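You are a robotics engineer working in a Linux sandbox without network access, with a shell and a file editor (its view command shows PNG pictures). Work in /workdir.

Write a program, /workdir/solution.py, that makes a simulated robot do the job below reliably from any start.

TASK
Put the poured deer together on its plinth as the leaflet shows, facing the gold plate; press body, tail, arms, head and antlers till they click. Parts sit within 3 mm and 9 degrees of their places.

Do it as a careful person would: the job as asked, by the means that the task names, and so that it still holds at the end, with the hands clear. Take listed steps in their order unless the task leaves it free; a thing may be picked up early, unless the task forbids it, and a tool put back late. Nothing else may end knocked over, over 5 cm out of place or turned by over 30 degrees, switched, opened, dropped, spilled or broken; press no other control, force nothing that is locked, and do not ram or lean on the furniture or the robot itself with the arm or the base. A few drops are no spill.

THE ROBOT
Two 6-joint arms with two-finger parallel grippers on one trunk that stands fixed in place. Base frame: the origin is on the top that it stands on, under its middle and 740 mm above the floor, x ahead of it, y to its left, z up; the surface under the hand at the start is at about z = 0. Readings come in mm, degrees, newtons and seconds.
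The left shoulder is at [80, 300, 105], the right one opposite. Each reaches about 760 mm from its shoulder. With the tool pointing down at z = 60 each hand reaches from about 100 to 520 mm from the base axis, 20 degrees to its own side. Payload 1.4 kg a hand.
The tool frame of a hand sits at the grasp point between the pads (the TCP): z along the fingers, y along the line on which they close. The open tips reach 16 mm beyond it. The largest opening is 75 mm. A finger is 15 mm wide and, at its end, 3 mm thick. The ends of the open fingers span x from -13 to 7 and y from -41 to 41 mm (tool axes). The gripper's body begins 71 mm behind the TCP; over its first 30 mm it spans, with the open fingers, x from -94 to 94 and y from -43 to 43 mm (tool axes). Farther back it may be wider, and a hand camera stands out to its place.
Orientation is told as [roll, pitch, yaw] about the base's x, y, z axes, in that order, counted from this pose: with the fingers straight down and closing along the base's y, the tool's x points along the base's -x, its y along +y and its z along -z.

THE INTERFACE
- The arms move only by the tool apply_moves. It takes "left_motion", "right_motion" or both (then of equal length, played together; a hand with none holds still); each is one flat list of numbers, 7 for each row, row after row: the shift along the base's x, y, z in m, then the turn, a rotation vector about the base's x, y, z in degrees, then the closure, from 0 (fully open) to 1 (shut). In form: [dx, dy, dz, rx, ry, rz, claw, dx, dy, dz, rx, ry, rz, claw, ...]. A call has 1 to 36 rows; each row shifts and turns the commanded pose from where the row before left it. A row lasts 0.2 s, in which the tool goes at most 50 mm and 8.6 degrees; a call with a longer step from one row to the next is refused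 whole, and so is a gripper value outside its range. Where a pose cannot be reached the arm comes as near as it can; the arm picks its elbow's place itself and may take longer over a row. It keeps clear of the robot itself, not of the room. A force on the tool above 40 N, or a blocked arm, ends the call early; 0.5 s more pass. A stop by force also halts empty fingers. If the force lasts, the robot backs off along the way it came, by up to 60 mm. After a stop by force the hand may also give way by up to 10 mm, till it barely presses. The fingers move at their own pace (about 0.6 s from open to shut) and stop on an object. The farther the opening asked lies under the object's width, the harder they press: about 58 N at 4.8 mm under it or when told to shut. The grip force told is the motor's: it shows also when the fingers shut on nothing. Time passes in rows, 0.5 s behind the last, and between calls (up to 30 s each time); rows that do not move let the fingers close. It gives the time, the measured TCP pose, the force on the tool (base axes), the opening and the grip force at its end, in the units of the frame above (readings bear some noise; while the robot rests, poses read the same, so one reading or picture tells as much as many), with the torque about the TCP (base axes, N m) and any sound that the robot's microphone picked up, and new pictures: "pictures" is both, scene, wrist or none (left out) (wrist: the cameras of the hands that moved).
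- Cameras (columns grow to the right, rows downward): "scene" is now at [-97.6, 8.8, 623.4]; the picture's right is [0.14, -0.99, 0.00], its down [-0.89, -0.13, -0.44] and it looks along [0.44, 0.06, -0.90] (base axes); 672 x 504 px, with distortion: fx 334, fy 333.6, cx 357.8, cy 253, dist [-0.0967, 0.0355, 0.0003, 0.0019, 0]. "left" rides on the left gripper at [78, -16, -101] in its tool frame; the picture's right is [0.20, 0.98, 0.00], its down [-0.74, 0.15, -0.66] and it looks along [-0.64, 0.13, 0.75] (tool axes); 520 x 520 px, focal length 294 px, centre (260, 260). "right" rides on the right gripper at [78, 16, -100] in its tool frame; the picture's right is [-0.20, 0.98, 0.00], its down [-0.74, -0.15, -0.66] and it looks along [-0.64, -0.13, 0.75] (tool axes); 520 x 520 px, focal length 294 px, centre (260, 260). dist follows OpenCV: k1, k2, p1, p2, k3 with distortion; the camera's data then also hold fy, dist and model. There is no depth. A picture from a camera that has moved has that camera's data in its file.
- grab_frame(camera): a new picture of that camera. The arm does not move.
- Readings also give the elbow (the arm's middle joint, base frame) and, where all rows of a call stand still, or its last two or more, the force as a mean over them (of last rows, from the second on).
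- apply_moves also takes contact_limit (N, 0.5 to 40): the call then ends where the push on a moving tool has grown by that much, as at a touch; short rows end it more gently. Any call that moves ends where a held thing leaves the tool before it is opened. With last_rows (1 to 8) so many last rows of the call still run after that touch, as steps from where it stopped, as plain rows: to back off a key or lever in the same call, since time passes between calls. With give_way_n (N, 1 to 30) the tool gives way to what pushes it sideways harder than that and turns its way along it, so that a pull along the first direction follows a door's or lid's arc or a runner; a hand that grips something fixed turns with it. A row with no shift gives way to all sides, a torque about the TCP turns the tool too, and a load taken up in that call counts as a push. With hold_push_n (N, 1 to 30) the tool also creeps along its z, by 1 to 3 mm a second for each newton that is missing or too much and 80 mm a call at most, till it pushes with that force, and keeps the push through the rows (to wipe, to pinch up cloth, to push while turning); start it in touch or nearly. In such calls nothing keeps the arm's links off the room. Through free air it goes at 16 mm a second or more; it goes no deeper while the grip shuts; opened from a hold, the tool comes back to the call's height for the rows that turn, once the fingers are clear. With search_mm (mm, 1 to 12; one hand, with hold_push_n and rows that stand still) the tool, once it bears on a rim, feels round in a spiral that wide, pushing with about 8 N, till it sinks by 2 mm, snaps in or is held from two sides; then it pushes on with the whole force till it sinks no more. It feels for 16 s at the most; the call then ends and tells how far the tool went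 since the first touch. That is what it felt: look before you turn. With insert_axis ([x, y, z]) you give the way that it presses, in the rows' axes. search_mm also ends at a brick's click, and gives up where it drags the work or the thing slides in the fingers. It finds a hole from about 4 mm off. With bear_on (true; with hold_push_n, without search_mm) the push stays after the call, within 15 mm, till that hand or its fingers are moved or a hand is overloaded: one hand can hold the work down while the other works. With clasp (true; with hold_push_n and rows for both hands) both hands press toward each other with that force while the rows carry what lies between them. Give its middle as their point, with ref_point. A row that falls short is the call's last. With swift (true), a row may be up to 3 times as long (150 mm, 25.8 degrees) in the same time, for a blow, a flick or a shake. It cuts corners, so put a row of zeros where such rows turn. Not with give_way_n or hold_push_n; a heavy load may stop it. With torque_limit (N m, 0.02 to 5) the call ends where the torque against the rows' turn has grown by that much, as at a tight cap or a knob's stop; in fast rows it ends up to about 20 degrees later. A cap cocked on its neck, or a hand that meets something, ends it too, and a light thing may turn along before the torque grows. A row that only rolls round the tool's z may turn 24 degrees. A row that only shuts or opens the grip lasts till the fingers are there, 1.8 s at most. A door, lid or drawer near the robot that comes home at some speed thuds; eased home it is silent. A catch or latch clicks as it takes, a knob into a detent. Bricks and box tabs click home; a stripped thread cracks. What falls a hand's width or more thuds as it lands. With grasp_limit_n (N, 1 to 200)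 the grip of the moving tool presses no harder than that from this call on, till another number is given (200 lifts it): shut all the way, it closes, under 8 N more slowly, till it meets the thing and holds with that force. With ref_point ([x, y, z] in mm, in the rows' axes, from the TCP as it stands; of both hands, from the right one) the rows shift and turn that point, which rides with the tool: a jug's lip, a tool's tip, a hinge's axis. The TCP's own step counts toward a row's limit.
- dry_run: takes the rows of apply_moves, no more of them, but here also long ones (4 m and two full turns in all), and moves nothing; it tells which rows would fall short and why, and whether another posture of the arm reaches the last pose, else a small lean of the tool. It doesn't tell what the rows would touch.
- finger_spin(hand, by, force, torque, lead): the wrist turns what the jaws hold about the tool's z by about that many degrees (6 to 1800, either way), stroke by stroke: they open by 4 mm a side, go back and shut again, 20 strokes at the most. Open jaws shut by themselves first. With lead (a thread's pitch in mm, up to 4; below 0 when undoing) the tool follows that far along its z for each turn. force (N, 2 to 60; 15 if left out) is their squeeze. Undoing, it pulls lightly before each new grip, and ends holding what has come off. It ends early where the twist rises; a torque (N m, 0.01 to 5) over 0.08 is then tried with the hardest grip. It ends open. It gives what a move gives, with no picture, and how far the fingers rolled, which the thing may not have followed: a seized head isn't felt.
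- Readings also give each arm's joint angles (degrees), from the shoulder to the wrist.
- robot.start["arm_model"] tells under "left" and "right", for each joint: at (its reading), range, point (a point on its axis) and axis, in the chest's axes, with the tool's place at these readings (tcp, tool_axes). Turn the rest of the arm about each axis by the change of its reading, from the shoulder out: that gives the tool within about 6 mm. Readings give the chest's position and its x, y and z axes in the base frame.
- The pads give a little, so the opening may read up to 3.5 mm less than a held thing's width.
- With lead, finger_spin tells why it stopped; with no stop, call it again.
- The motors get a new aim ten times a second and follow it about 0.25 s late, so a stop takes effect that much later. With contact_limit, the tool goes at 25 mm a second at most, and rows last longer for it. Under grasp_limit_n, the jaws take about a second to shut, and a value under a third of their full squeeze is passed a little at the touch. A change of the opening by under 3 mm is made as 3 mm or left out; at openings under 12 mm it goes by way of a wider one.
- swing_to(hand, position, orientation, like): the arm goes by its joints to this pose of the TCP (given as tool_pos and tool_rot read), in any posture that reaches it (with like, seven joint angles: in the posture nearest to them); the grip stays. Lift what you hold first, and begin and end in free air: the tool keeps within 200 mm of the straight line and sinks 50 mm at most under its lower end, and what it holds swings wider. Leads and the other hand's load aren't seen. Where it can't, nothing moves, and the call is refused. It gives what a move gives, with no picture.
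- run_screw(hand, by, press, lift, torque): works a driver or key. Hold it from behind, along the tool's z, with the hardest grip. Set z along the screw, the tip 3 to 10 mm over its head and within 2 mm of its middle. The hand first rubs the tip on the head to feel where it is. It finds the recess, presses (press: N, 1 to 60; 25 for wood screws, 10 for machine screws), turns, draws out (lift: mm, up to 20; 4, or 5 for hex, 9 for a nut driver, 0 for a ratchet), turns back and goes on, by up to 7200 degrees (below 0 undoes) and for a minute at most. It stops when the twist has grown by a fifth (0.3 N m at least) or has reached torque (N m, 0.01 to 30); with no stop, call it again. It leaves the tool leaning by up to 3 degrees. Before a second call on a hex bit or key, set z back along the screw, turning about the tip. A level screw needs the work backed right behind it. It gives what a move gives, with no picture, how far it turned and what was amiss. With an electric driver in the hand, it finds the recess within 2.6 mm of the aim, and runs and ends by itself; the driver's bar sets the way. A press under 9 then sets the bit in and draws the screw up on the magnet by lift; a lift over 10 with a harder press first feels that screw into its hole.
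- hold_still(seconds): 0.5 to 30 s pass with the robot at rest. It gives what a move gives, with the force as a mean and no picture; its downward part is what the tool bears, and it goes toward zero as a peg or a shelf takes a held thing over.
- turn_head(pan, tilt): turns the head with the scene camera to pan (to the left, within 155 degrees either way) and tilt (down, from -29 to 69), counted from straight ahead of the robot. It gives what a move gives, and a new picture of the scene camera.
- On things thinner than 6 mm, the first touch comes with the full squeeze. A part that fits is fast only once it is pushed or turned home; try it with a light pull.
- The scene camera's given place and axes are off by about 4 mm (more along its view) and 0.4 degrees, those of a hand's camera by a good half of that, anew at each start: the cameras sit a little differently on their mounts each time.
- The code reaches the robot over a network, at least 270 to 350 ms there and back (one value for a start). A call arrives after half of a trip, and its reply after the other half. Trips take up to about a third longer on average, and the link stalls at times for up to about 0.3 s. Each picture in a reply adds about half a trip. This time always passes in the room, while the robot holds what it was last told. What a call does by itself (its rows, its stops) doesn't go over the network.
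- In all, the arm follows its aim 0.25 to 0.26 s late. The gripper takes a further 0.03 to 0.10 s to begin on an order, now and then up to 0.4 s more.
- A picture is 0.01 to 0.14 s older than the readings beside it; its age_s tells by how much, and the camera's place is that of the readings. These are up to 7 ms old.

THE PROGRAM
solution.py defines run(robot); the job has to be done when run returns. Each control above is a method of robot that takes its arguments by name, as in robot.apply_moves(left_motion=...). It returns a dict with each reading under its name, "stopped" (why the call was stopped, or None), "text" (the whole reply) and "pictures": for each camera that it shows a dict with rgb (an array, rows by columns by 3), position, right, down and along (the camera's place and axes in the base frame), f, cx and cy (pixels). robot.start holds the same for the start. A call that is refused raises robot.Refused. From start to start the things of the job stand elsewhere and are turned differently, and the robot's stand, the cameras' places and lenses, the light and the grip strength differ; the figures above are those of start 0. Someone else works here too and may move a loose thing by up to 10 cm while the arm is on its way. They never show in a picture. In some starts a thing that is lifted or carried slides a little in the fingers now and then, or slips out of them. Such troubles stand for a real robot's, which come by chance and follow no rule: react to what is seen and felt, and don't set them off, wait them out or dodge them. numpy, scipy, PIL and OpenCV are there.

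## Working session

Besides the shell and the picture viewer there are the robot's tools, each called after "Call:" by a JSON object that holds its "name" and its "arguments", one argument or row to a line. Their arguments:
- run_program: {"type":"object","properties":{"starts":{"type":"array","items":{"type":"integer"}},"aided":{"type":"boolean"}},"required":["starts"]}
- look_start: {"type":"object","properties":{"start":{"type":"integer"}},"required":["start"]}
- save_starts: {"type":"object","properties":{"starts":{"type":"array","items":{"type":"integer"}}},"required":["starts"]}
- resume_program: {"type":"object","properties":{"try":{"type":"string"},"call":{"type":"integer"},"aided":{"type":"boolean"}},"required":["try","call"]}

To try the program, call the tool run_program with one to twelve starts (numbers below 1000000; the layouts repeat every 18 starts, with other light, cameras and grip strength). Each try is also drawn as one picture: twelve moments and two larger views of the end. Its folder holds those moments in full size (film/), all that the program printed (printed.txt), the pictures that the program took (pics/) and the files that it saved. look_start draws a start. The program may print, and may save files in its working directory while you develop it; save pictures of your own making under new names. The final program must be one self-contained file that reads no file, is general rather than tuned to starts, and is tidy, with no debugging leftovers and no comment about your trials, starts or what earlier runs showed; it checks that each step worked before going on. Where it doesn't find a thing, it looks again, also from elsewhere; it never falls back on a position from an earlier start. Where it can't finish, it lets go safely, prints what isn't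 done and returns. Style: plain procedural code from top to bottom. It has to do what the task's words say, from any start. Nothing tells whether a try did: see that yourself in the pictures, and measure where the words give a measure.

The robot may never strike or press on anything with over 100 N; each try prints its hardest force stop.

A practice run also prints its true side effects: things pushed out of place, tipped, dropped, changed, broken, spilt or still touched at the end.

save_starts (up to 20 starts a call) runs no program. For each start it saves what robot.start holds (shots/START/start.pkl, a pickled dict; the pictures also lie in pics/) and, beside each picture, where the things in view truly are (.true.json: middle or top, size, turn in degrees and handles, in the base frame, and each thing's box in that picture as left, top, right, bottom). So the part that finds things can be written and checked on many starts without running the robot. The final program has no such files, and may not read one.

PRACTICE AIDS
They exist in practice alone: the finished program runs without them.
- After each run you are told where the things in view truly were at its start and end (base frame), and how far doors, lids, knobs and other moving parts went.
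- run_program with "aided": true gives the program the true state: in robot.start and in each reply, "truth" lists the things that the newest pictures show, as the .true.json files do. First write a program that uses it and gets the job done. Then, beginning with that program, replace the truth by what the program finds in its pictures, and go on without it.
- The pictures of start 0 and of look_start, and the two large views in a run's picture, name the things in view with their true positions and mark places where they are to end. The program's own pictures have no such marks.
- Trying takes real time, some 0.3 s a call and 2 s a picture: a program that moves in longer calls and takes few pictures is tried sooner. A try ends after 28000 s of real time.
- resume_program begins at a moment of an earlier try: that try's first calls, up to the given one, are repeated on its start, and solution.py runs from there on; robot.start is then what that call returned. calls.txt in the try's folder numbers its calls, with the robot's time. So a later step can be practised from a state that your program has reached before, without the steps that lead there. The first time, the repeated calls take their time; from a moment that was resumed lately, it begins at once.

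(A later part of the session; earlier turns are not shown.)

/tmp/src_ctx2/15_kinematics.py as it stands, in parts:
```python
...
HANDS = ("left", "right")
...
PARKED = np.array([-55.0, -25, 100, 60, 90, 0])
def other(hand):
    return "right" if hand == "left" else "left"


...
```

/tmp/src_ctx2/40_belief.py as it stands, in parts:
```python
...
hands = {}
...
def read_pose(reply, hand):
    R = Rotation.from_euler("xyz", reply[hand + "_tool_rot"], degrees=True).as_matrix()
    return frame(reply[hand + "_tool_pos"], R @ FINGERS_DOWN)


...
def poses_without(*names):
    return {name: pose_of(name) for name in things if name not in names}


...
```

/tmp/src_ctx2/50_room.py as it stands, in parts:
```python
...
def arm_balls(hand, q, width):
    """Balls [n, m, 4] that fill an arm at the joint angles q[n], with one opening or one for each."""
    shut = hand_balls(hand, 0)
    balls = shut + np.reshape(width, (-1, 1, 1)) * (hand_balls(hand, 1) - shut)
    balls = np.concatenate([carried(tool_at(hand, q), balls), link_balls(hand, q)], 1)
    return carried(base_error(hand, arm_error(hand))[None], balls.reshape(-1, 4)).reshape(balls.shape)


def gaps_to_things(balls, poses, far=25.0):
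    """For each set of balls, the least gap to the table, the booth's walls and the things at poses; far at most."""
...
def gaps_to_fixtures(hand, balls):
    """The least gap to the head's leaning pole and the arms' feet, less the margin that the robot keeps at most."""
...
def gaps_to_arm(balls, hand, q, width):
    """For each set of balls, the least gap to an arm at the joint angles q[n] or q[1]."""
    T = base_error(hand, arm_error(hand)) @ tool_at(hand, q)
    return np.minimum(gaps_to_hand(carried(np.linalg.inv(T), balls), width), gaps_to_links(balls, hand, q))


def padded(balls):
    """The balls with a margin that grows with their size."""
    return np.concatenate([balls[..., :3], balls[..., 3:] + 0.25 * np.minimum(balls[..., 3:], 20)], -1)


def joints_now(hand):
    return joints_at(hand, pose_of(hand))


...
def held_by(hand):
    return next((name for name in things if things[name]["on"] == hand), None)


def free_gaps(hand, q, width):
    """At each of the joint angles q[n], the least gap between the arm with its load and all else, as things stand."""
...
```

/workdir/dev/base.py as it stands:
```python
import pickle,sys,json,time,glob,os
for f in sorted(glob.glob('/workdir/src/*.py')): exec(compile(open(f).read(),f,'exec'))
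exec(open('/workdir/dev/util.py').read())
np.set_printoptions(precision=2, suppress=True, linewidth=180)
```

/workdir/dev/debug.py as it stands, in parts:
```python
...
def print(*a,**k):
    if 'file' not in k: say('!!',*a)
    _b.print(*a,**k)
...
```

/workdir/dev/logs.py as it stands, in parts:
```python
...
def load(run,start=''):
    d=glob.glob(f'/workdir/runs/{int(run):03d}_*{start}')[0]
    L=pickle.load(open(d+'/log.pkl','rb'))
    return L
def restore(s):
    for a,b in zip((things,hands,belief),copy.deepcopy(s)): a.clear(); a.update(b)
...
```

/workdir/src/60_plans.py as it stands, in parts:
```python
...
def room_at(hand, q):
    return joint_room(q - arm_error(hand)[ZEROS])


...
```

```bash
cd /workdir && cat dev/p.sh; tail -45 runs/030_start100/out.txt | cut -c1-260
```

```text
#!/bin/bash
# p.sh run start from to [all]
f=$(printf "/workdir/runs/%03d_start%s/out.txt" $1 $2)
awk -v a=$3 -v b=$4 '{c=$1; gsub(/[\[\]]/,"",c); if(c+0>=a && c+0<=b) print}' $f | if [ -z "$5" ]; then grep -v "  again\|  lean"; else cat; fi | cut -c1-180; echo
[55] look l head:96 file:100 orar:97
[55] plan first leg left to plinth 0.0 pad [-0.  0. 16.] tilt 0 0 4s
[57] look l plin:98 file:98
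[59] look l plin:95 body:99 file:98 orar:100
[66] look lr plin:85 body:89 file:95 orar:97 right:89 coll:97 rack:97
[66] above [-0.3 -0.7 53.4 -0.2  0.1 -0.7]
[71]   ~ stopped in row 11 (left hand): touch
[71] down [-0.4  0.4  1.3  0.1  0.3 -0.3] F [0.6, -0.2, -0.3]
[72] look lr plin:78 body:84 file:84 sele:89 right:84 orar:97 coll:100 rack:94
[75] look lr plin:83 left:90 body:90 file:92 orar:98 sele:91 right:89 coll:100 rack:96
[75] left first leg on plinth [  0.1  -0.3   0.    0.    0.  -60.3]
[76] plan second leg left to plinth 0.2 pad [ 0.  0. 23.] tilt 0 0 5s
[80] look l orar:93 left:88 sele:98
[83] look l left:83 sele:96
[88] grip second leg [ 0.4 -0.3  0.8  0.1 -0.   0. ] 29.8 29.0
[90] look l sele:98
[90] plan second leg left to plinth 0.0 pad [-0. -0. 23.] tilt 0 1 4s
[92] look l plin:91 sele:97 body:96 coll:100 orar:100 file:100
[94] look l plin:88 sele:93 body:98 coll:95 orar:98
[100] look lr plin:88 sele:94 body:90 goan:92 coll:100 orar:100 rack:75 right:91 file:90
[103] look lr plin:88 sele:92 body:87 goan:92 coll:97 orar:100 rack:85 right:91 file:89
[103] above [ 0.5  0.4 54.   0.3  0.1 -0.3]
[108]   ~ stopped in row 11 (left hand): touch
[108] down [0.2 0.5 0.6 0.2 0.1 0.1] F [0.3, 0.0, 0.2]
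[109] look lr goan:100 plin:88 coll:99 sele:83 orar:100 file:68 rack:88 right:91
[112] look lr plin:89 left:81 body:91 sele:87 coll:99 file:83 orar:98 goan:98 rack:80 right:91
[112] left second leg on plinth [  0.3  -0.1   0.4   0.    0.  -90.2]
[113] plan body right to plinth 4.3 pad [-1. -0. 52.] tilt 30 30 0s
[117] look r right:94 orar:95 plin:74
[117] !! body: the body is not where it should be
[121]   ~ right hand out of reach, approached as far as the arm can: row 2 (row 2: the arm would meet the other arm; short by 5.0 mm and 0.0 degrees)
[121] !! body: the right arm stopped on its way: out of reach
[125]   ~ right hand out of reach, approached as far as the arm can: row 2 (row 2: the arm would meet the other arm; short by 6.0 mm and 0.0 degrees)
[125] !! body: the right arm stopped on its way: out of reach
[128]   ~ left hand out of reach, approached as far as the arm can: row 1 (row 1: the arm would meet the other arm; short by 4.0 mm and 0.0 degrees)
[128] !! body: the left arm stopped on its way: out of reach
[132]   ~ right hand out of reach, approached as far as the arm can: row 1 (row 1: the arm would meet the other arm; short by 6.0 mm and 0.0 degrees)
[132] !! body: the right arm stopped on its way: out of reach
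[135]   ~ left hand out of reach, approached as far as the arm can: row 2 (row 2: the arm would meet the other arm; short by 7.0 mm and 0.0 degrees)
[135] !! body: the left arm stopped on its way: out of reach
[135] !! Stopping: the body could not be brought home.
[138]   ~ left hand out of reach, approached as far as the arm can: row 1 (row 1: the arm would meet the other arm; short by 6.0 mm and 0.0 degrees)
[138] !! The hands could not be cleared: the left arm stopped on its way: out of reach.
[138] !! Not done: body, tail, orange arm, green arm, collar, head, gold antler, blue antler.
[138] real time 708 cpu 91
```

```bash
cd /workdir && export OMP_NUM_THREADS=1 OPENBLAS_NUM_THREADS=1 && cat src/15_kinematics.py | sed -n 1,106p && cat > dev/t2.py <<'EOF'
exec(open('/workdir/dev/logs.py').read())
L=load(30,100); M=pickle.load(open('/workdir/runs/030_start100/moves.pkl','rb'))
e=[e for e in L if e['call']<=117][-1]; restore(e['after'])
for c,k,kw,r in M:
    if 113<=c<=128 and k=='apply_moves':
        for h in HANDS: hands[h]['read']=read_pose(r,h); hands[h]['width']=r[h+'_grip_width']
        print(c,[ (a,len(b)//7) for a,b in kw.items() if 'motion' in a],'L',np.round(r['left_joint angles'],0),'R',np.round(r['right_joint angles'],0),r['right_tool_pos'],
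          'gap %.0f %.0f'%(free_gaps('right',joints_now('right')[None],hands['right']['width'])[0],gaps_to_arm(padded(arm_balls('right',joints_now('right')[None],hands['right']['width'])),'left',joints_now('left')[None],hands['left']['width'])[0]))
print(PARKED, r['left_tool_pos'],r['left_tool_rot'],r['right_tool_rot'], r['left_elbow'], r['right_elbow'])
EOF
python dev/t2.py
```

```text
# ---------------------------------------------------------------- the robot's arms

HANDS = ("left", "right")
SIDE = {"left": 1, "right": -1}
FINGERS_DOWN = np.diag([-1.0, 1.0, -1.0])
SHOULDER_OUT, UPPER_ARM, FOREARM, FOREARM_BEND, WRIST_LINK = 20.1, 264.0, 252.0, 13.73, 73.6
WRIST_IN_TOOL = np.array([-44.0, 0.0, -166.5])
JOINT_LOW = np.array([-100.0, -70, 26, -88, 22, -118])
JOINT_HIGH = np.array([125.0, 100, 163, 88, 158, 118])
JOINT_SPRINGS = np.radians([80, 80, 80, 10, 10, 10])  # N m for each degree that a joint lags behind its command
MOST_LAG = 15.5
PARKED = np.array([-55.0, -25, 100, 60, 90, 0])


def other(hand):
    return "right" if hand == "left" else "left"


def arm_base(hand):
    return np.array([60.0, 300.0 * SIDE[hand], 105.0])


def about(axis, degrees):
    """Rotation matrices about x, y or z (0, 1, 2), for one angle or an array of them."""
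    c, s = np.cos(np.radians(degrees)), np.sin(np.radians(degrees))
    R = np.zeros(np.shape(degrees) + (3, 3))
    i, j = (axis + 1) % 3, (axis + 2) % 3
    R[..., axis, axis], R[..., i, i], R[..., j, j], R[..., j, i], R[..., i, j] = 1, c, c, s, -s
    return R


def tool_axes(azimuth, tilt):
    """Fingers tilted from straight down toward the azimuth, with the camera on the side away from it."""
    return about(2, azimuth) @ about(1, -tilt) @ FINGERS_DOWN


def arm_points(hand, q):
    """Shoulder, elbow, end of the forearm and wrist, and the tool's pose, at the joint angles q[..., 6]."""
    q1, q2, q3, q4, q5, q6 = np.moveaxis(q, -1, 0)
    plane = about(2, -SIDE[hand] * q1)
    link = plane @ about(1, q2 + q3 + q4 - 180)
    shoulder = arm_base(hand) + SHOULDER_OUT * plane[..., 0]
    elbow = shoulder + UPPER_ARM * (plane @ about(1, q2))[..., 2]
    forearm_end = elbow + FOREARM * (plane @ about(1, q2 + q3 - FOREARM_BEND))[..., 2]
    wrist = forearm_end - WRIST_LINK * link[..., 2]
    T = np.zeros(np.shape(q1) + (4, 4))
    T[..., :3, :3] = link @ about(0, SIDE[hand] * (q5 - 90)) @ about(2, SIDE[hand] * q6) @ FINGERS_DOWN
    T[..., :3, 3] = wrist - T[..., :3, :3] @ WRIST_IN_TOOL
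    T[..., 3, 3] = 1
    return np.stack([shoulder, elbow, forearm_end, wrist], -2), T


def tool_at(hand, q):
    return arm_points(hand, q)[1]


def joints_for(hand, T):
    """The joint angles for the tool poses T[..., 4, 4]; poses out of reach get an elbow angle out of range."""
    wrist = T[..., :3, 3] + T[..., :3, :3] @ WRIST_IN_TOOL - arm_base(hand)
    swing = np.degrees(np.arctan2(wrist[..., 1], wrist[..., 0]))
    M = about(2, -swing) @ T[..., :3, :3] @ FINGERS_DOWN
    pitch = np.arctan2(M[..., 0, 2], M[..., 2, 2])
    sideways = -np.degrees(np.arcsin(np.clip(M[..., 1, 2], -1, 1)))
    roll = np.degrees(np.arctan2(M[..., 1, 0], M[..., 1, 1]))
    out = np.hypot(wrist[..., 0], wrist[..., 1]) - SHOULDER_OUT + WRIST_LINK * np.sin(pitch)
    high = wrist[..., 2] + WRIST_LINK * np.cos(pitch)
    cosine = (out ** 2 + high ** 2 - UPPER_ARM ** 2 - FOREARM ** 2) / (2 * UPPER_ARM * FOREARM)
    bend = np.arccos(np.clip(cosine, -1, 1))
    q2 = np.degrees(np.arctan2(out, high) - np.arctan2(FOREARM * np.sin(bend), UPPER_ARM + FOREARM * np.cos(bend)))
    q3 = np.degrees(bend) + FOREARM_BEND - 100 * np.maximum(cosine - 1, 0)
    side = SIDE[hand]
    return np.stack([-side * swing, q2, q3, np.degrees(pitch) + 180 - q2 - q3, 90 + side * sideways, side * roll], -1)


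def joint_room(q):
    """How far the joints are from their stops, from a straight elbow, and from folding the hand onto the upper arm."""
    points, T = arm_points("left", q)
    upper, camera = points[..., 1, :] - points[..., 0, :], T[..., :3, :] @ (83, -17, -109, 1) - points[..., 0, :]
    along = np.clip((camera * upper).sum(-1, keepdims=True) / UPPER_ARM ** 2, 0, 1)
    fold = q[..., 2] + q[..., 3] + 0.7 * np.maximum(q[..., 2] - 145, 0) + 0.25 * np.maximum(np.abs(q[..., 4] - 90) - 35, 0)
    folded = np.minimum(204 - fold, (np.linalg.norm(camera - along * upper, axis=-1) - 63) / 2)
    return np.minimum(np.minimum(q - JOINT_LOW, JOINT_HIGH - q).min(-1), folded)


def gravity_load(hand, q):
    """Roughly the torques (N m) that the arm's own weight puts on joints 2 to 5."""
    (shoulder, elbow, forearm_end, wrist), T = arm_points(hand, q)
    masses = ((1.4, (shoulder + elbow) / 2), (1.0, (elbow + forearm_end) / 2), (0.8, wrist), (0.7, wrist + 90 * T[:3, 2]))
    across = about(2, -SIDE[hand] * q[0])[:, 1]
    axes = (across, across, across, SIDE[hand] * np.cross(across, unit(forearm_end - wrist)))
    return np.array([sum(0.0098 * m * np.cross(UP, at - joint) @ axes[i] for m, at in masses[i:])
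                     for i, joint in enumerate((shoulder, elbow, forearm_end, wrist))])


def push_torques(hand, q, point):
    """The joints' torques (N m) for each newton with which the tool presses straight down at a point of its frame."""
    rows = np.stack([tool_at(hand, q + step)[..., 2, :] for step in np.vstack([np.zeros(6), 0.01 * np.eye(6)])])
    heights = (rows[..., :3] * point).sum(-1) + rows[..., 3]
    return np.moveaxis(heights[0] - heights[1:], 0, -1) / np.radians(0.01) / 1000


def hardest_push(hand, q, point):
    """The force (N) at which a joint lags too far behind its command, or that command meets its stop."""
    lag = push_torques(hand, q, point) / JOINT_SPRINGS
    allowed = np.minimum(np.where(lag > 0, JOINT_HIGH - q, q - JOINT_LOW), MOST_LAG)
    return (allowed / (np.abs(lag) + 1e-6)).min(-1)
114 [('left_motion', 19)] L [-55. -25.   0.  99.  60.  91.  -1.] R [  50.  -43.    0.  152.   35.   51. -111.] [156.4, -70.1, 97.0] gap 25 274
115 [('right_motion', 1)] L [-55. -25.   0.  99.  60.  91.  -1.] R [  50.  -43.    0.  152.   35.   51. -111.] [156.4, -70.1, 97.0] gap 25 281
116 [('right_motion', 23)] L [-55. -25.   0.  99.  60.  91.  -1.] R [ 86.  38.   0.  62.  56. 110.  42.] [125.1, 201.0, 96.8] gap 0 0
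117 [('right_motion', 1)] L [-55. -25.   0.  99.  60.  91.  -1.] R [ 86.  38.   0.  62.  56. 110.  42.] [125.2, 201.0, 96.9] gap 0 0
118 [('left_motion', 3)] L [-55. -25.   0.  99.  60.  91.  -1.] R [ 86.  38.   0.  62.  56. 110.  42.] [125.1, 201.1, 96.9] gap -0 -0
119 [('right_motion', 3)] L [-55. -25.   0.  99.  60.  91.  -1.] R [ 86.  38.   0.  62.  56. 110.  42.] [125.1, 201.1, 96.9] gap -0 -0
120 [('left_motion', 4)] L [-55. -26.   0.  94.  65.  91.  -1.] R [ 86.  38.   0.  62.  56. 110.  42.] [125.1, 201.1, 96.9] gap -1 -1
121 [('right_motion', 5)] L [-55. -26.   0.  94.  65.  91.  -1.] R [ 86.  38.   0.  62.  56. 110.  42.] [123.3, 199.7, 96.9] gap -3 -3
122 [('left_motion', 3)] L [-55. -26.   0.  94.  65.  91.  -1.] R [ 86.  38.   0.  62.  56. 110.  42.] [123.3, 199.7, 96.8] gap -2 -2
123 [('right_motion', 3)] L [-55. -26.   0.  94.  65.  91.  -1.] R [ 86.  38.   0.  62.  56. 110.  42.] [123.2, 199.7, 96.9] gap -3 -3
124 [('left_motion', 5)] L [-54. -27.   0.  89.  72.  92.  -0.] R [ 86.  38.   0.  62.  56. 110.  42.] [123.2, 199.7, 96.9] gap -3 -3
125 [('right_motion', 4)] L [-55. -27.   0.  89.  72.  91.  -0.] R [ 86.  38.   0.  61.  57. 110.  42.] [121.6, 198.4, 98.7] gap -4 -4
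126 [('left_motion', 3)] L [-55. -27.   0.  89.  72.  91.  -0.] R [ 86.  38.   0.  61.  57. 110.  42.] [121.6, 198.4, 98.8] gap -4 -4
127 [('right_motion', 3)] L [-55. -27.   0.  88.  72.  91.  -0.] R [ 86.  38.   0.  61.  57. 110.  42.] [121.6, 198.4, 98.8] gap -4 -4
128 [('left_motion', 4)] L [-55. -27.   0.  88.  72.  91.  -0.] R [ 86.  38.   0.  61.  57. 110.  42.] [121.6, 198.5, 98.9] gap -4 -4
[-55. -25. 100.  60.  90.   0.] [175.0, 469.8, 338.9] [2.0, -46.9, 53.8] [2.1, -30.9, 39.7] [2.1, 218.0, 340.0] [71.0, -118.2, 313.0]
```

View /workdir/runs/030_start100/film.png

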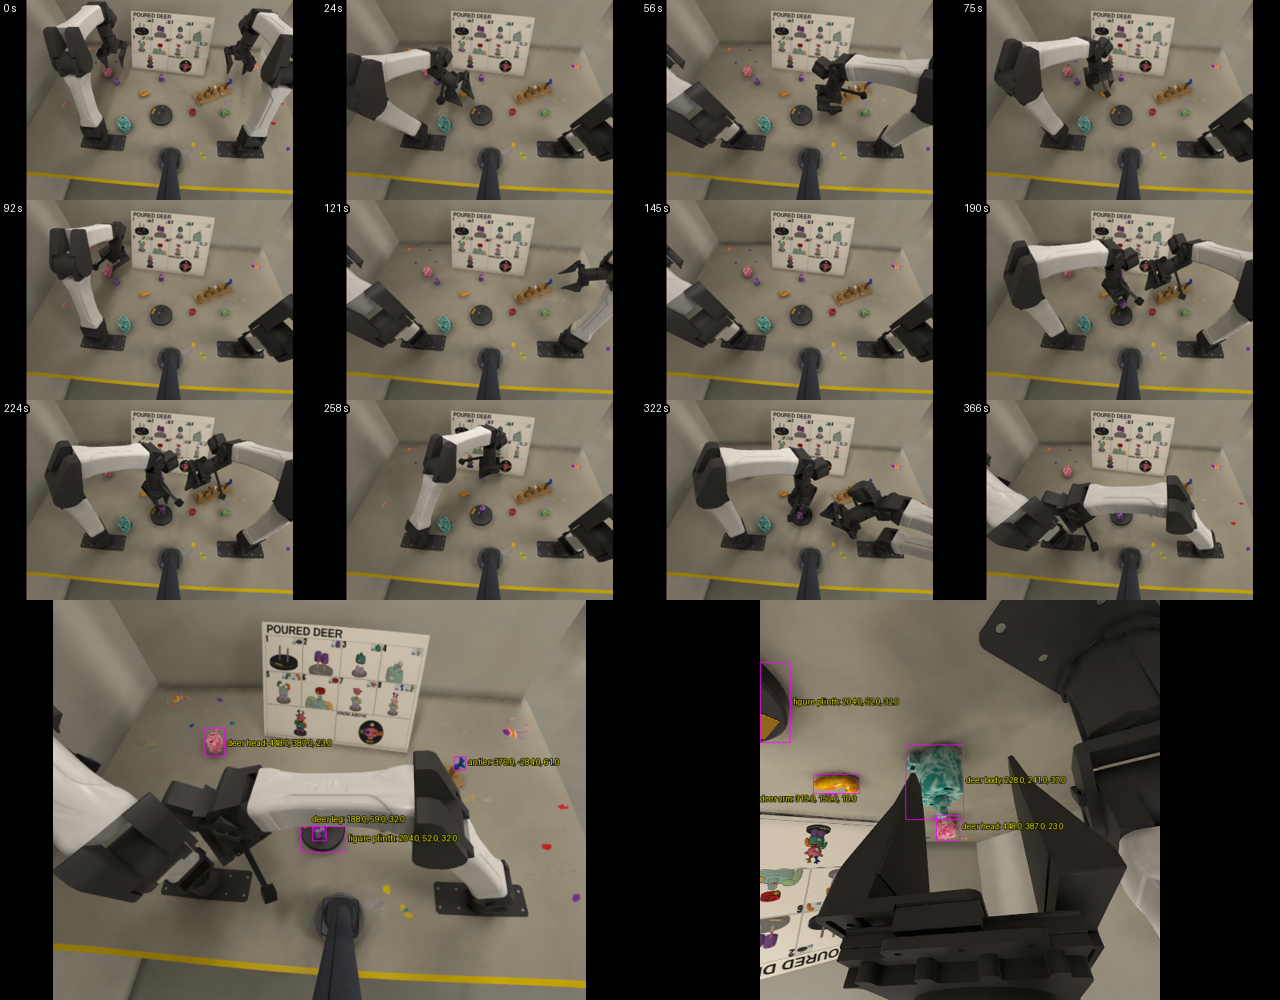

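```bash
cd /workdir && dev/p.sh 30 101 575 660 | cut -c1-200 | tail -62
```

```text
[577]   settled 3 fit 0.82 lead 0.44
[577] FALLEN head True [334.8 216.9  25.9] up [-0.0, 0.46, 0.89] tilt 27 low -0.8 None truth [([334.0, 218.0, 24.0], 29, 180.0)] 68s
[577] plan head left to None 11.7 pad [-1. -3. 22.] tilt 18 15 1s
[580] look l tail:100 left:90 head:92 grar:97 plin:59 body:97
[582] look l goan:71 tail:93 left:70 head:92 grar:94 plin:63 body:81 rack:97
[585] look l body:60 left:50 head:84 grar:80 goan:91 plin:58 tail:100 rack:94
[588] grip head [ 0.1 -0.6  0.2 -0.3 -0.   0.2] 53.0 48.6
[590] look l head:82 grar:79 plin:63 goan:84 tail:90 body:55 rack:95
[590] plan head left to None 9.4 pad [ 0. -2. 21.] tilt 19 17 1s
[592] look l head:74 rack:93
[592] look l head:76 rack:93
[592] held head 0.76 moved [-0.2 -0.1  0.3  0.4  0.1 -0.2]
[594] look l head:80
[594] held head 0.80 moved [0.1 0.  0.2 0.  0.2 0.1]
[601] look l head:80
[601] held head 0.80 moved [ 0.   0.1  0.1 -0.   0.1 -0.1]
[601] above [ 0.3 -0.1  3.5  0.  -0.2  0.1]
[603] down [-0.4 -1.1 -1.  -0.2 -0.1  0. ] F [-0.8, 0.7, 0.5]
[604] look l head:81
[607] look l head:92 left:93 rack:100
[607] left head on None 
[607] plan head right to body 4.3 pad [-2. -5. 15.] tilt 50 50 0s
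[611] look r right:92 head:83
[613] look r right:91 head:88
[616] look r right:94 head:67 blan:89
[619] grip head [ 0.5  0.3  0.1 -0.  -0.1  0.1] 53.2 50.7
[621] look r head:70 blan:96
[621] held head 0.70 moved [ 0.9  0.   0.3  0.   2.4 -0.9]
[621] plan head right to body 2.1 pad [-2. -4. 17.] tilt 49 52 0s
[623] look r head:72 orar:86 body:76 coll:93 tail:97
[623] held head 0.72 moved [ 0.1  0.1 -0.2 -0.6 -0.5 -0.1]
[629] look r head:75 orar:82 body:68 coll:82 tail:92
[629] held head 0.75 moved [-0.   0.   0.1 -0.   0.3 -0. ]
[629] above [ 0.7 -0.1 15.9 -0.1  0.3  0.1]
[630]   ~ stopped in row 12 (right hand): touch
[630] down [ 0.6 -0.6  8.4  0.6 -0.3  0.1] F [-1.3, -3.6, -0.6]
[637] above [ 0.   0.  10.3  0.   0.   0. ]
[638]   ~ stopped in row 5 (right hand): touch
[638] down [-2.7 -6.  -5.9 -4.3  0.6  0.1] F [-0.2, -1.6, -2.3]
[641] look r head:70 orar:55
[641] held head 0.70 moved [ 0.   0.1 -0.   0.2 -0.  -0.2]
[641] !! head: the head does not go in
[645] !! head: the right arm does not reach that far
[648] !! head: the right arm does not reach that far
[651] !! head: the right arm does not reach that far
[654] !! head: the right arm does not reach that far
[654] !! Stopping: the head could not be brought home.
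[657] !! The hands could not be cleared: the right arm does not reach that far.
[657] !! Not done: head, gold antler, blue antler.
[657] real time 4217 cpu 673
```

```bash
cd /workdir && dev/p.sh 30 110 560 665 | cut -c1-200 | tail -60
```

```text
[561] look r goan:73 rack:94
[561] held gold antler 0.73 moved [-0.  -0.1 -0.1  0.2 -0.3 -0.1]
[563] look r goan:73 rack:96
[563] held gold antler 0.73 moved [ 0.1  0.  -0.1 -0.   0.  -0. ]
[567] look lr left:90 goan:83 rack:95
[567] above [ 0.2  0.2 11.8  0.1 -0.1 -0.1]
[568]   ~ stopped in row 12 (right hand): touch
[568] down [-0.9 -0.6  2.   0.  -0.  -0.2] F [-1.1, 0.7, -0.8]
[569] look lr left:88 goan:85 rack:93
[572] look lr left:85 right:92 goan:87 rack:92 blan:100
[572] left gold antler on rack 
[572] plan gold antler left to head 5.5 pad [ 1. -0. 14.] tilt 49 49 0s
[576] look l left:96 goan:70 rack:89
[578] look l left:88 goan:79 rack:92
[581] look l left:81 goan:79 rack:95
[587] grip gold antler [ 0.3  0.5 -0.1  0.2  0.1 -0.2] 14.0 12.9
[589] look l goan:82 rack:94
[589] plan gold antler left to head 4.0 pad [ 1.  1. 15.] tilt 49 49 0s
[591] look l head:81 goan:87
[593] look l head:71 goan:82 coll:93 orar:88 body:62 tail:87
[596] look lr file:92 head:75 goan:74 right:72 orar:86 coll:97 body:83 tail:88 plin:98 grar:90
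[596] look lr file:92 head:75 goan:78 right:73 orar:86 coll:93 body:83 tail:90 plin:98 grar:90
[596] held gold antler 0.78 moved [ 0.4 -0.2 -0.9  1.  -1.1  1.4]
[599] look lr file:100 head:86 goan:81 right:71 orar:94 body:87 coll:98 tail:94 plin:97 grar:97
[599] above [ 0.  -0.6 12.4 -0.1  0.1  0.4]
[600]   ~ stopped in row 13 (left hand): touch
[600] down [ 0.7 -0.1  1.7 -0.4 -0.   0.2] F [-1.1, 1.2, 1.1]
[601] look lr file:100 head:88 right:69 goan:78 orar:92 body:83 coll:98 tail:79 plin:98 grar:90
[601] held gold antler 0.78 moved [ 0.2 -0.  -0.2 -0.3  1.1 -0.2]
[604] look lr file:92 left:98 head:80 right:67 goan:81 body:80 orar:97 coll:100 tail:85 plin:98 grar:93
[604] left gold antler on head [-0.8  0.1  1.7 -0.3 -0.2 -1. ]
[604] plan gold antler left to PRESS 1.8 pad [ 3. -0. 14.] tilt 19  0s
[608] look l sele:90 coll:92 left:93 head:62 plin:79 orar:98 body:82 goan:88 tail:90
[611] look l coll:89 left:96 head:73 plin:78 orar:96 body:85 goan:90 tail:91 sele:91
[619] !! gold antler: the fingers missed the gold antler
[628] look r goan:86 right:85 head:58 plin:98 body:80 orar:93 sele:87 tail:100 coll:98 grar:97 file:71
[631] look l coll:95 left:94 head:64 plin:69 orar:95 body:73 goan:89 sele:94 tail:91
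[631] plan gold antler left to PRESS 5.9 pad [ 3. -0. 14.] tilt 19  0s
[634] look l sele:90 left:92 head:79 plin:75 orar:96 body:84 goan:89 tail:87
[637] look l sele:91 coll:93 left:95 head:72 plin:78 orar:93 body:81 goan:87 tail:85
[640] grip gold antler [ 0.1 -0.3 -0.9 -0.1 -0.   0.1] 14.0 12.9
[643]   ~ heard: snap
[645] look l coll:74 left:87 head:81 plin:77 orar:95 body:85 goan:82 tail:79 sele:91
[648] look l sele:94 left:94 head:72 plin:75 orar:93 body:81 goan:79 tail:92
[648] left gold antler on head [ 0.1  0.  -0.2  0.3  0.5 -0.3]
[649] plan blue antler right to left 17.4 pad [15.  0. 25.] tilt 49  15s
[649] !! blue antler: no clear way for the left arm
[651] !! blue antler: no clear way for the left arm
[653] !! blue antler: no clear way for the left arm
[655] !! blue antler: no clear way for the left arm
[657] !! blue antler: no clear way for the left arm
[659] !! blue antler: no clear way for the left arm
[659] !! Stopping: the blue antler could not be brought home.
[661] !! The hands could not be cleared: no clear way for the left arm.
[661] !! Not done: blue antler.
[661] real time 3771 cpu 522
```

```bash
cd /workdir && export OMP_NUM_THREADS=1 OPENBLAS_NUM_THREADS=1 && cat > dev/t2.py <<'EOF'
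exec(open('/workdir/dev/logs.py').read())
run,st,a,b,h=sys.argv[1:6]; a=int(a); b=int(b)
L=load(run,st); M=pickle.load(open(glob.glob(f'/workdir/runs/{int(run):03d}_start{st}')[0]+'/moves.pkl','rb'))
for c,k,kw,r in M:
    if a<=c<=b and k=='apply_moves':
        restore([e for e in L if e['call']<=c][-1]['after'])
        for x in HANDS: hands[x]['read']=read_pose(r,x); hands[x]['width']=r[x+'_grip_width']
        q=joints_now(h)[None]; w=hands[h]['width']; B=padded(arm_balls(h,q,w))
        m=np.array(kw.get(h+'_motion',[0]*7)).reshape(-1,7)
        print(c,len(m),(m.sum(0)[:6]*(1000,1000,1000,1,1,1)).round(0),'q',np.round(r[h+'_joint angles'],0)[[0,1,3,4,5,6]],r[h+'_tool_pos'],'room %.0f'%room_at(h,q)[0],
          'gaps %.0f %.0f %.0f'%(gaps_to_things(B,poses_without(held_by(h)))[0],gaps_to_fixtures(h,B)[0],gaps_to_arm(B,other(h),joints_now(other(h))[None],hands[other(h)]['width'])[0]),r[h+'_force'],w)
EOF
python dev/t2.py 30 101 623 646 right; dev/p.sh 30 101 630 638 all; python dev/t2.py 30 110 640 650 left;  python dev/t2.py 30 110 615 620 left
```

```text
623 1 [0. 0. 0. 0. 0. 0.] q [ 81.  48.  37.  59. 135.  43.] [241.1, 230.7, 171.1] room 11 gaps 23 30 26 [0.1, -0.5, -0.5] 50.7
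624 2 [ 0. -1. -8. -1.  1. -0.] q [ 81.  50.  35.  62. 134.  44.] [240.5, 230.6, 164.1] room 9 gaps 16 27 24 [-1.0, 0.5, 0.2] 50.7
625 1 [ 1. -1. -1.  0.  0.  0.] q [ 81.  49.  37.  60. 134.  44.] [241.1, 230.0, 158.9] room 11 gaps 14 27 26 [-1.0, -2.4, -2.0] 50.7
626 1 [ 0.  0.  3.  0. -0. -0.] q [ 81.  49.  35.  62. 134.  44.] [239.3, 231.0, 166.0] room 9 gaps 17 27 24 [-0.2, 2.8, 1.4] 50.7
627 1 [ 1. -1. -2. -0. -0. -0.] q [ 81.  49.  37.  60. 134.  44.] [242.4, 229.7, 159.8] room 11 gaps 14 27 27 [-0.4, 1.2, -1.0] 50.7
628 1 [-1.  0.  2.  0. -0.  0.] q [ 81.  49.  36.  61. 134.  44.] [241.2, 229.8, 163.5] room 10 gaps 16 28 26 [-0.2, -3.8, -2.4] 50.7
629 1 [0. 0. 0. 0. 0. 0.] q [ 81.  49.  36.  61. 134.  44.] [241.8, 229.7, 164.0] room 10 gaps 16 29 27 [0.6, -0.2, -0.4] 50.7
630 15 [ -1.   1. -22.   0.  -0.  -0.] q [ 81.  46.  43.  56. 134.  44.] [241.5, 229.4, 156.6] room 17 gaps 13 26 27 [-1.3, -3.6, -0.6] 50.7
631 3 [-10. -10. -41.  -7.   4.   2.] q [ 81.  47.  41.  57. 134.  44.] [239.9, 230.1, 153.6] room 15 gaps 12 25 26 [0.1, -2.1, 4.5] 50.7
632 3 [ 0. -2. -1. -0.  0.  3.] q [ 81.  45.  46.  53. 132.  41.] [240.3, 229.4, 153.7] room 20 gaps 12 31 30 [-0.5, 2.9, 7.6] 50.7
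633 3 [ 0. -2. -1. -0.  0.  3.] q [ 80.  41.  53.  47. 131.  38.] [240.5, 228.5, 153.6] room 27 gaps 12 37 36 [-0.6, 1.5, 6.0] 50.7
634 3 [-0.  3.  1.  0. -0. -4.] q [ 81.  45.  46.  54. 132.  41.] [238.3, 229.8, 153.0] room 20 gaps 12 30 29 [-0.2, -1.4, 4.5] 50.7
635 3 [-0.  3.  1.  0. -0. -4.] q [ 81.  50.  36.  61. 134.  45.] [239.5, 230.0, 153.3] room 10 gaps 12 23 24 [0.5, 1.9, 6.7] 50.7
636 3 [-0.  2.  3.  0. -0. -4.] q [ 81.  59.  19.  74. 136.  50.] [237.5, 226.9, 141.6] room -8 gaps 4 14 18 [1.3, 1.1, 3.7] 50.7
637 3 [11.  8. 23.  6. -4. -2.] q [ 82.  54.  28.  67. 138.  51.] [241.4, 232.0, 158.5] room 2 gaps 13 11 17 [-0.2, 0.0, 1.9] 50.7
638 11 [ -0.   0. -16.   0.   0.   0.] q [ 82.  60.  20.  74. 138.  51.] [238.5, 226.5, 142.2] room -6 gaps 5 12 13 [-0.2, -1.6, -2.3] 50.7
639 5 [-22. -16. -73. -11.   9.   2.] q [ 81.  61.  13.  76. 137.  52.] [239.0, 230.7, 160.6] room -12 gaps 14 15 15 [-1.1, -2.9, 14.2] 50.2
640 10 [19. 14. 60.  9. -8. -2.] q [ 81.  61.  12.  77. 137.  52.] [239.8, 228.5, 158.5] room -12 gaps 13 15 16 [-0.8, -0.8, 4.8] 50.2
641 1 [0. 0. 0. 0. 0. 0.] q [ 81.  62.  13.  78. 137.  52.] [239.2, 227.0, 151.4] room -12 gaps 12 15 18 [0.0, -0.5, 0.3] 50.2
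642 1 [0 0 0 0 0 0] q [ 81.  62.  13.  78. 137.  52.] [239.2, 227.1, 151.4] room -12 gaps 12 15 18 [0.4, 0.2, 1.5] 50.2
643 3 [0. 0. 0. 0. 0. 0.] q [ 81.  62.  13.  78. 137.  52.] [239.2, 227.1, 151.4] room -12 gaps 12 15 18 [-0.6, -0.4, 0.8] 50.2
644 1 [0 0 0 0 0 0] q [ 81.  62.  13.  78. 137.  52.] [239.2, 227.1, 151.4] room -12 gaps 11 14 18 [0.4, -0.1, 1.7] 50.2
645 1 [0. 0. 0. 0. 0. 0.] q [ 81.  62.  12.  78. 137.  52.] [238.9, 227.3, 151.5] room -12 gaps 13 14 18 [-1.1, -0.1, 0.4] 60.2
646 1 [0 0 0 0 0 0] q [ 81.  62.  12.  78. 137.  52.] [238.8, 227.3, 151.4] room -12 gaps 14 15 18 [-0.2, -0.8, 0.2] 60.2
[630]   ~ stopped in row 12 (right hand): touch
[630] down [ 0.6 -0.6  8.4  0.6 -0.3  0.1] F [-1.3, -3.6, -0.6]
[631]   lean 6 F [0.1, -2.1, 4.5] w 50.7 drift [-0.6  0.6 -0.1] moved [-1.6  0.6 -3.  -0.7  0.8  0.3]
[632]   lean 6 F [-0.5, 2.9, 7.6] w 50.7 drift [-0.1  0.3  0. ] moved [-1.4 -0.2 -2.9 -0.7  0.8  2.4]
[633]   lean 6 F [-0.6, 1.5, 6.0] w 50.7 drift [ 0.1  0.1 -0.1] moved [-1.3 -1.1 -3.  -0.   0.7  4.9]
[634]   lean 6 F [-0.2, -1.4, 4.5] w 50.7 drift [-2.3  0.7 -0.7] moved [-3.4  0.2 -3.6 -0.8  1.2  2.6]
[635]   lean 6 F [0.5, 1.9, 6.7] w 50.7 drift [-1.1  0.1 -0.4] moved [-2.   0.4 -3.3 -1.3  1.1 -0.6]
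[636]   lean 6 F [1.3, 1.1, 3.7] w 50.7 drift [ -3.4  -2.9 -13.6] moved [ -3.6  -3.  -14.8  -3.    1.9  -4.6]
[637]   lean 0 F [-0.2, 0.0, 1.9] w 50.7 drift [-0.1  2.3 15.5] moved [ 0.4  2.8  1.9  1.1 -0.8 -5.4]
[637] above [ 0.   0.  10.3  0.   0.   0. ]
[638]   ~ stopped in row 5 (right hand): touch
[638] down [-2.7 -6.  -5.9 -4.3  0.6  0.1] F [-0.2, -1.6, -2.3]

640 1 [0. 0. 0. 0. 0. 0.] q [ 27. -26. 111.  76.  97.  20.] [226.0, 224.0, 180.8] room 12 gaps -1 97 369 [0.3, 0.1, 0.6] 12.9
641 5 [-18.   7. -17.   3.   7.  -0.] q [ 26. -26. 111.  76.  97.  20.] [225.1, 224.3, 180.0] room 12 gaps -1 97 370 [1.2, -0.1, 10.0] 12.9
642 5 [-8.  3. -6.  1.  3. -0.] q [ 27. -26. 112.  76.  97.  20.] [223.9, 224.4, 178.0] room 12 gaps -1 97 369 [0.2, 0.4, 15.5] 12.9
643 5 [-8.  3. -7.  1.  3. -0.] q [ 26. -26. 112.  76.  97.  20.] [222.2, 225.9, 175.2] room 12 gaps -2 94 370 [0.9, -1.7, 20.1] 12.9
644 10 [ 31. -12.  24.  -4. -11.   0.] q [ 26. -27. 112.  76.  97.  20.] [224.5, 225.0, 179.3] room 12 gaps -1 95 370 [0.6, 0.0, 4.1] 12.9
645 1 [0. 0. 0. 0. 0. 0.] q [ 26. -27. 112.  76.  97.  20.] [224.6, 225.1, 179.3] room 12 gaps -1 95 370 [0.5, -0.2, 3.9] 12.9
646 1 [0. 0. 0. 0. 0. 0.] q [ 26. -26. 112.  76.  98.  20.] [224.5, 225.1, 177.7] room 12 gaps 3 94 370 [0.3, 0.1, 0.6] 20.7
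647 7 [-15.   2.  45.   0.  -0.  -0.] q [ 28. -25. 101.  86.  98.  22.] [207.6, 227.3, 218.8] room 1 gaps 11 128 367 [0.4, -0.1, -0.6] 20.7
648 1 [0. 0. 0. 0. 0. 0.] q [ 28. -25. 101.  86.  98.  22.] [207.6, 227.3, 219.2] room 1 gaps 11 128 367 [-0.3, 0.5, 0.1] 20.7
650 3 [0. 0. 0. 0. 0. 0.] q [ 28. -25. 101.  86.  98.  22.] [207.8, 227.0, 219.6] room 1 gaps 12 129 366 [0.3, 0.5, -0.9] 20.7
615 1 [-1.  0. -0.  0. -0. -0.] q [ 26. -26. 111.  76.  98.  20.] [227.5, 224.7, 182.3] room 12 gaps 3 98 371 [0.8, 0.0, 0.9] 21.1
616 1 [-1.  0. -0.  0.  0. -0.] q [ 26. -26. 111.  76.  98.  20.] [227.3, 224.6, 182.4] room 12 gaps 3 98 371 [-0.6, 0.3, -0.2] 21.1
617 1 [-1.  0. -0. -0.  0.  0.] q [ 26. -26. 111.  76.  97.  20.] [226.8, 224.6, 182.8] room 12 gaps 3 98 372 [0.8, -0.8, 0.2] 21.1
618 1 [0. 0. 0. 0. 0. 0.] q [ 27. -27. 111.  76.  98.  20.] [225.8, 224.5, 185.6] room 12 gaps -1 99 371 [-0.4, 1.1, 2.5] 7.4
619 1 [0. 0. 0. 0. 0. 0.] q [ 26. -27. 111.  76.  97.  20.] [226.1, 225.2, 183.9] room 12 gaps 4 97 372 [0.4, 0.3, 0.2] 21.4
620 3 [0. 0. 0. 0. 0. 0.] q [ 26. -27. 111.  76.  97.  20.] [226.1, 225.2, 183.9] room 12 gaps 4 97 372 [0.4, -0.4, -0.6] 21.4
```

```bash
cd /workdir && cat runs/030_start103/printed.txt | tail -5; dev/p.sh 30 103 345 420 | cut -c1-170 | tail -42; ls runs/030_start103
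```

```text
collar: the collar has slipped out of the left hand
[345] grip green arm [ 0.1 -0.  -1.2  0.1 -0.1  0.1] 19.7 18.6
[348] look lr right:79 grar:95 rack:99
[348] plan green arm left to body 1.4 pad [6. 0. 8.] tilt 68 29 0s
[351] look l body:88 orar:93 grar:97 tail:86 plin:72
[353] look l body:90 orar:90 plin:75 tail:88 grar:90
[358] look lr body:89 orar:88 right:84 plin:86 tail:91 grar:88 sele:83 file:77
[363] look lr body:90 orar:88 right:84 plin:87 tail:92 grar:91 sele:69 file:73
[370] look lr body:90 orar:91 right:86 plin:85 tail:95 grar:95 sele:72 file:81
[370] above [ 0.8  0.8 13.6  0.4  0.1  0.1]
[371]   ~ stopped in row 14 (left hand): touch
[371] down [-0.3  0.8  4.2  0.1 -0.6 -0.3] F [-1.1, 0.0, -0.3]
[374]   ~ heard: snap
[376] look l left:90 body:82 orar:92 plin:73 tail:79
[379] look l left:95 body:85 orar:94 plin:79 tail:88 grar:90 sele:88
[379] left green arm on body [-0.1 -0.2  0.2  0.1  0.1  0.9]
[380] plan collar left to body 1.7 pad [ 0. -0. 10.] tilt 7 7 1s
[384] look l left:90 head:94 coll:100 orar:100
[386] look l left:89 coll:97 head:87 orar:86
[390] look l left:81 coll:97 orar:97 head:86 sele:91
[396] grip collar [ 0.1  0.4 -0.  -0.1  0.1 -0.2] 31.5 31.4
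[398] look l sele:100 coll:100 orar:96 head:80
[398] plan collar left to body 0.6 pad [ 0. -0. 10.] tilt 7 8 0s
[399] DROP collar from [340.8  98.5 111.8] up [-0.   0.1  1. ]
[400]   ~ heard: thud
[401] !! collar: the collar has slipped out of the left hand
[409] look l left:91 plin:77 body:92 grar:95 orar:90 coll:81 file:96 sele:91
[409] seek collar
[411] clue collar [351.7  89.9   6. ] scene
[417]   bore 0.34
[417]   bore 0.40
[417]   bore 0.00
[417]   settled 3 fit 0.98 lead 0.09
[417] FALLEN collar True [348.6  94.8   5.2] up [0.01, 0.02, -1.0] tilt 178 low -1.1 None truth [([359.0, 88.0, 6.0], 180, -89.0)] 33s

calls.txt
film
film.png
out.txt
pics
printed.txt
solution.py
```

View /workdir/runs/030_start103/film.png

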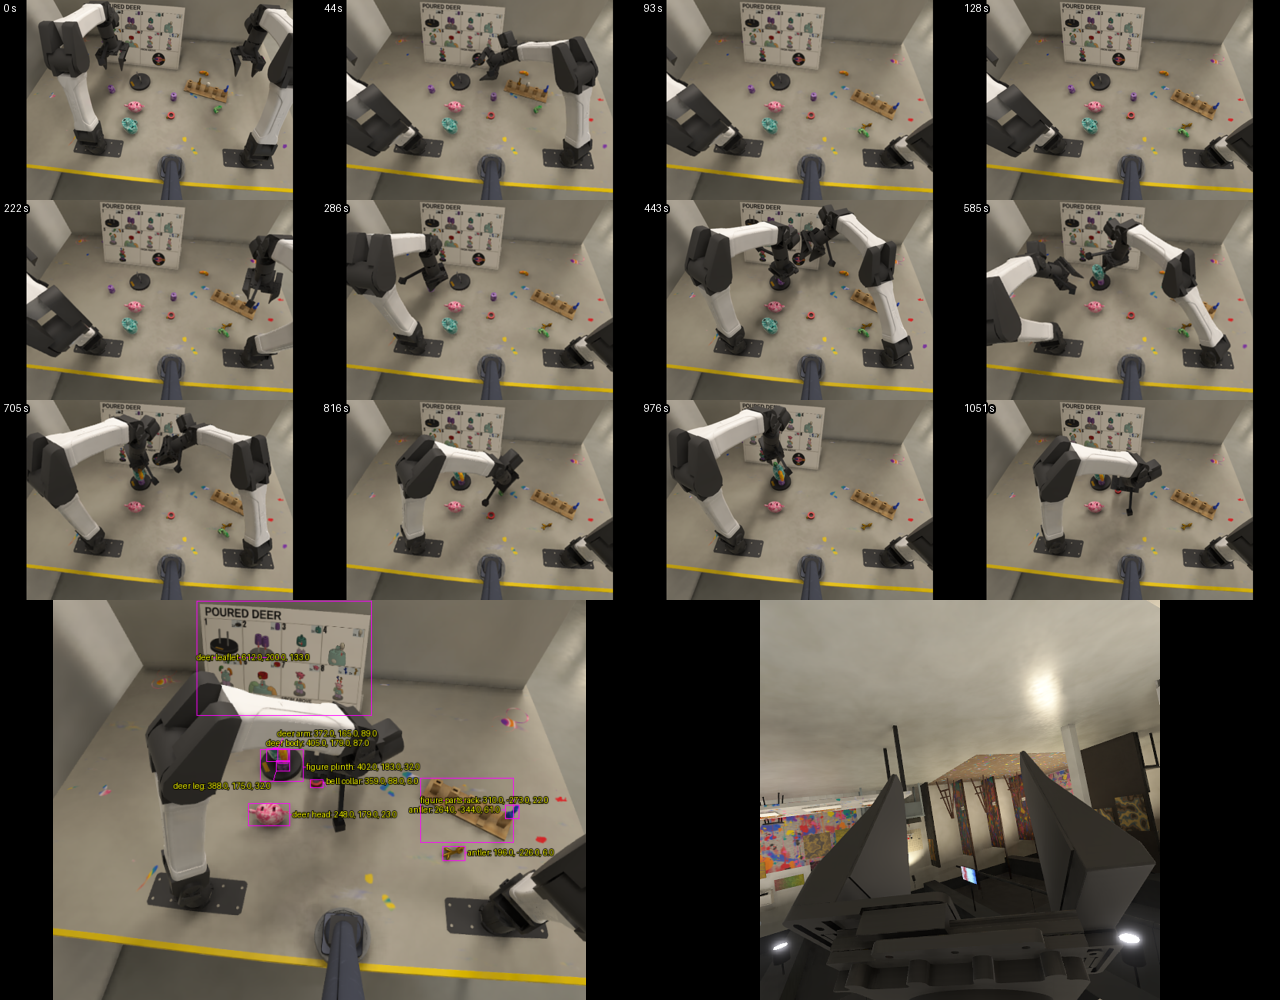

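```bash
cd /workdir && ps aux --sort=-rss | head -5 | cut -c1-150; free -m; cat /sys/fs/cgroup/memory.events 2>/dev/null; cat /sys/fs/cgroup/memory.max /sys/fs/cgroup/memory.peak 2>/dev/null; wc -l /tmp/simfall1.txt; tail -3 runs/030_start103/calls.txt | cut -c1-200; dev/p.sh 30 103 0 62 | cut -c1-170
```

```text
USER       PID %CPU %MEM    VSZ   RSS TTY      STAT START   TIME COMMAND
root         1  0.4  0.3  67560 14616 ?        S<Ll 10:39   2:42 /process_api --firecracker-init --addr 0.0.0.0:2024 --max-ws-buffer-size 32768 --bloc
agent    25788  0.0  0.1   7112  4192 ?        R    20:50   0:00 ps aux --sort=-rss
agent      446  0.0  0.0   6044  3444 ?        Ss   10:39   0:01 bash /dev/fd/3
               total        used        free      shared  buff/cache   available
Mem:            3984         359        3039          13         825        3625
Swap:              0           0           0
129 /tmp/simfall1.txt
415 1047.0 s apply_moves
416 1049.5 s apply_moves
417 1050.6 s apply_moves
[0] will drop ['collar', 'head', 'blue antler']
[3] seek plinth
[5] look l plin:87 left:79
[8] link {('left', 'plinth'): np.float64(0.75), ('right', 'plinth'): np.float64(0.97)}
[8] seek green arm
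[11] look r right:95 grar:82 orar:100
[13] look r right:86 grar:100
[15] look r right:93 grar:97
[15] seek orange arm
[17] look r right:91 orar:99
[17] seek rack
[21] look r right:96 sele:78
[23] look r right:96 rack:82
[23] seek second leg
[26] look l left:90 sele:100
[26] seek head
[28] look l head:86 left:91 plin:79 sele:96
[28] look l head:61 left:91 plin:83 sele:96
[28] seek plinth
[30] look l plin:74 left:86 head:98
[30] seek body
[32] look l left:94 body:96 head:86 plin:98
[32] look l body:69 left:94 head:86 plin:98
[32] seek first leg
[34] look l left:88 plin:85 file:96 head:90
[34] seek collar
[38] look l left:77 coll:98 sele:98 head:88
[38] seek gold antler
[47] rack gold antler False [84.  0. 44.] [ 0.  0. 90.]
[49] seek gold antler
[50] clue gold antler [ 171.4 -206.9    7.4] scene
[56]   settled 3 fit 0.99 lead 1.04
[56] FALLEN gold antler True [ 182.2 -226.     8. ] up [-0.1, -0.99, -0.1] tilt 95 low 0.6 None truth [([196.0, -226.0, 6.0], 96, 34.0)] 28s
[56] seek blue antler
[60] rack blue antler True [-84.3  -0.2  44. ] [ 0.2 -0.1 89.8]
[60] seek tail
```

```bash
cd /workdir && ls runs/030_start103/pics | head -30 | tr '\n' ' '; sed -n 1,40p runs/030_start103/calls.txt | tr '\n' ';' | sed 's/apply_moves/am/g'; python - <<'EOF'
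import cv2,glob,numpy as np
fs=sorted(glob.glob('/workdir/runs/030_start103/pics/*.png'))
import re
sel=[f for f in fs if 2<=int(re.search(r'/(\d+)_',f.split('pics')[1])[1])<=50][:16]
ims=[]
for f in sel:
    im=cv2.resize(cv2.imread(f),(320,320) if 'scene' not in f else (320,320))
    if 'scene' not in f: im=im[::-1,::-1].copy()
    cv2.putText(im,f.split('/')[-1],(3,14),0,0.5,(0,255,255),1); ims.append(im)
while len(ims)%4: ims.append(np.zeros_like(ims[0]))
cv2.imwrite('/workdir/view/a.png',np.vstack([np.hstack(ims[i:i+4]) for i in range(0,len(ims),4)]))
EOF
```

```text
000_left.json 000_left.png 000_right.json 000_right.png 000_scene.json 000_scene.png 004_scene.json 004_scene.png 007_left.json 007_left.png 012_left.json 012_left.png 012_right.json 012_right.png 016_right.json 016_right.png 019_right.json 019_right.png 023_right.json 023_right.png 026_right.json 026_right.png 028_right.json 028_right.png 032_right.json 032_right.png 035_right.json 035_right.png 040_left.json 040_left.png 1 9.3 s am;2 12.8 s am;3 13.1 s grab_frame;4 23.3 s am;5 24.4 s am;6 29.4 s am;7 35.8 s am;8 36.8 s am;9 43.6 s am;10 47.7 s am;11 48.7 s am;12 53.0 s am;13 54.0 s am;14 60.5 s am;15 61.5 s am;16 66.9 s am;17 67.9 s am;18 71.2 s am;19 72.2 s am;20 78.2 s am;21 79.2 s am;22 84.6 s am;23 85.7 s am;24 92.6 s am;25 97.8 s am;26 98.8 s am;27 102.8 s am;28 103.9 s am;29 109.7 s am;30 110.7 s am;31 114.0 s am;32 115.0 s am;33 120.8 s am;34 121.9 s am;35 127.3 s am;36 127.7 s grab_frame;37 133.0 s am;38 134.0 s am;39 139.6 s am;40 143.4 s am;
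```

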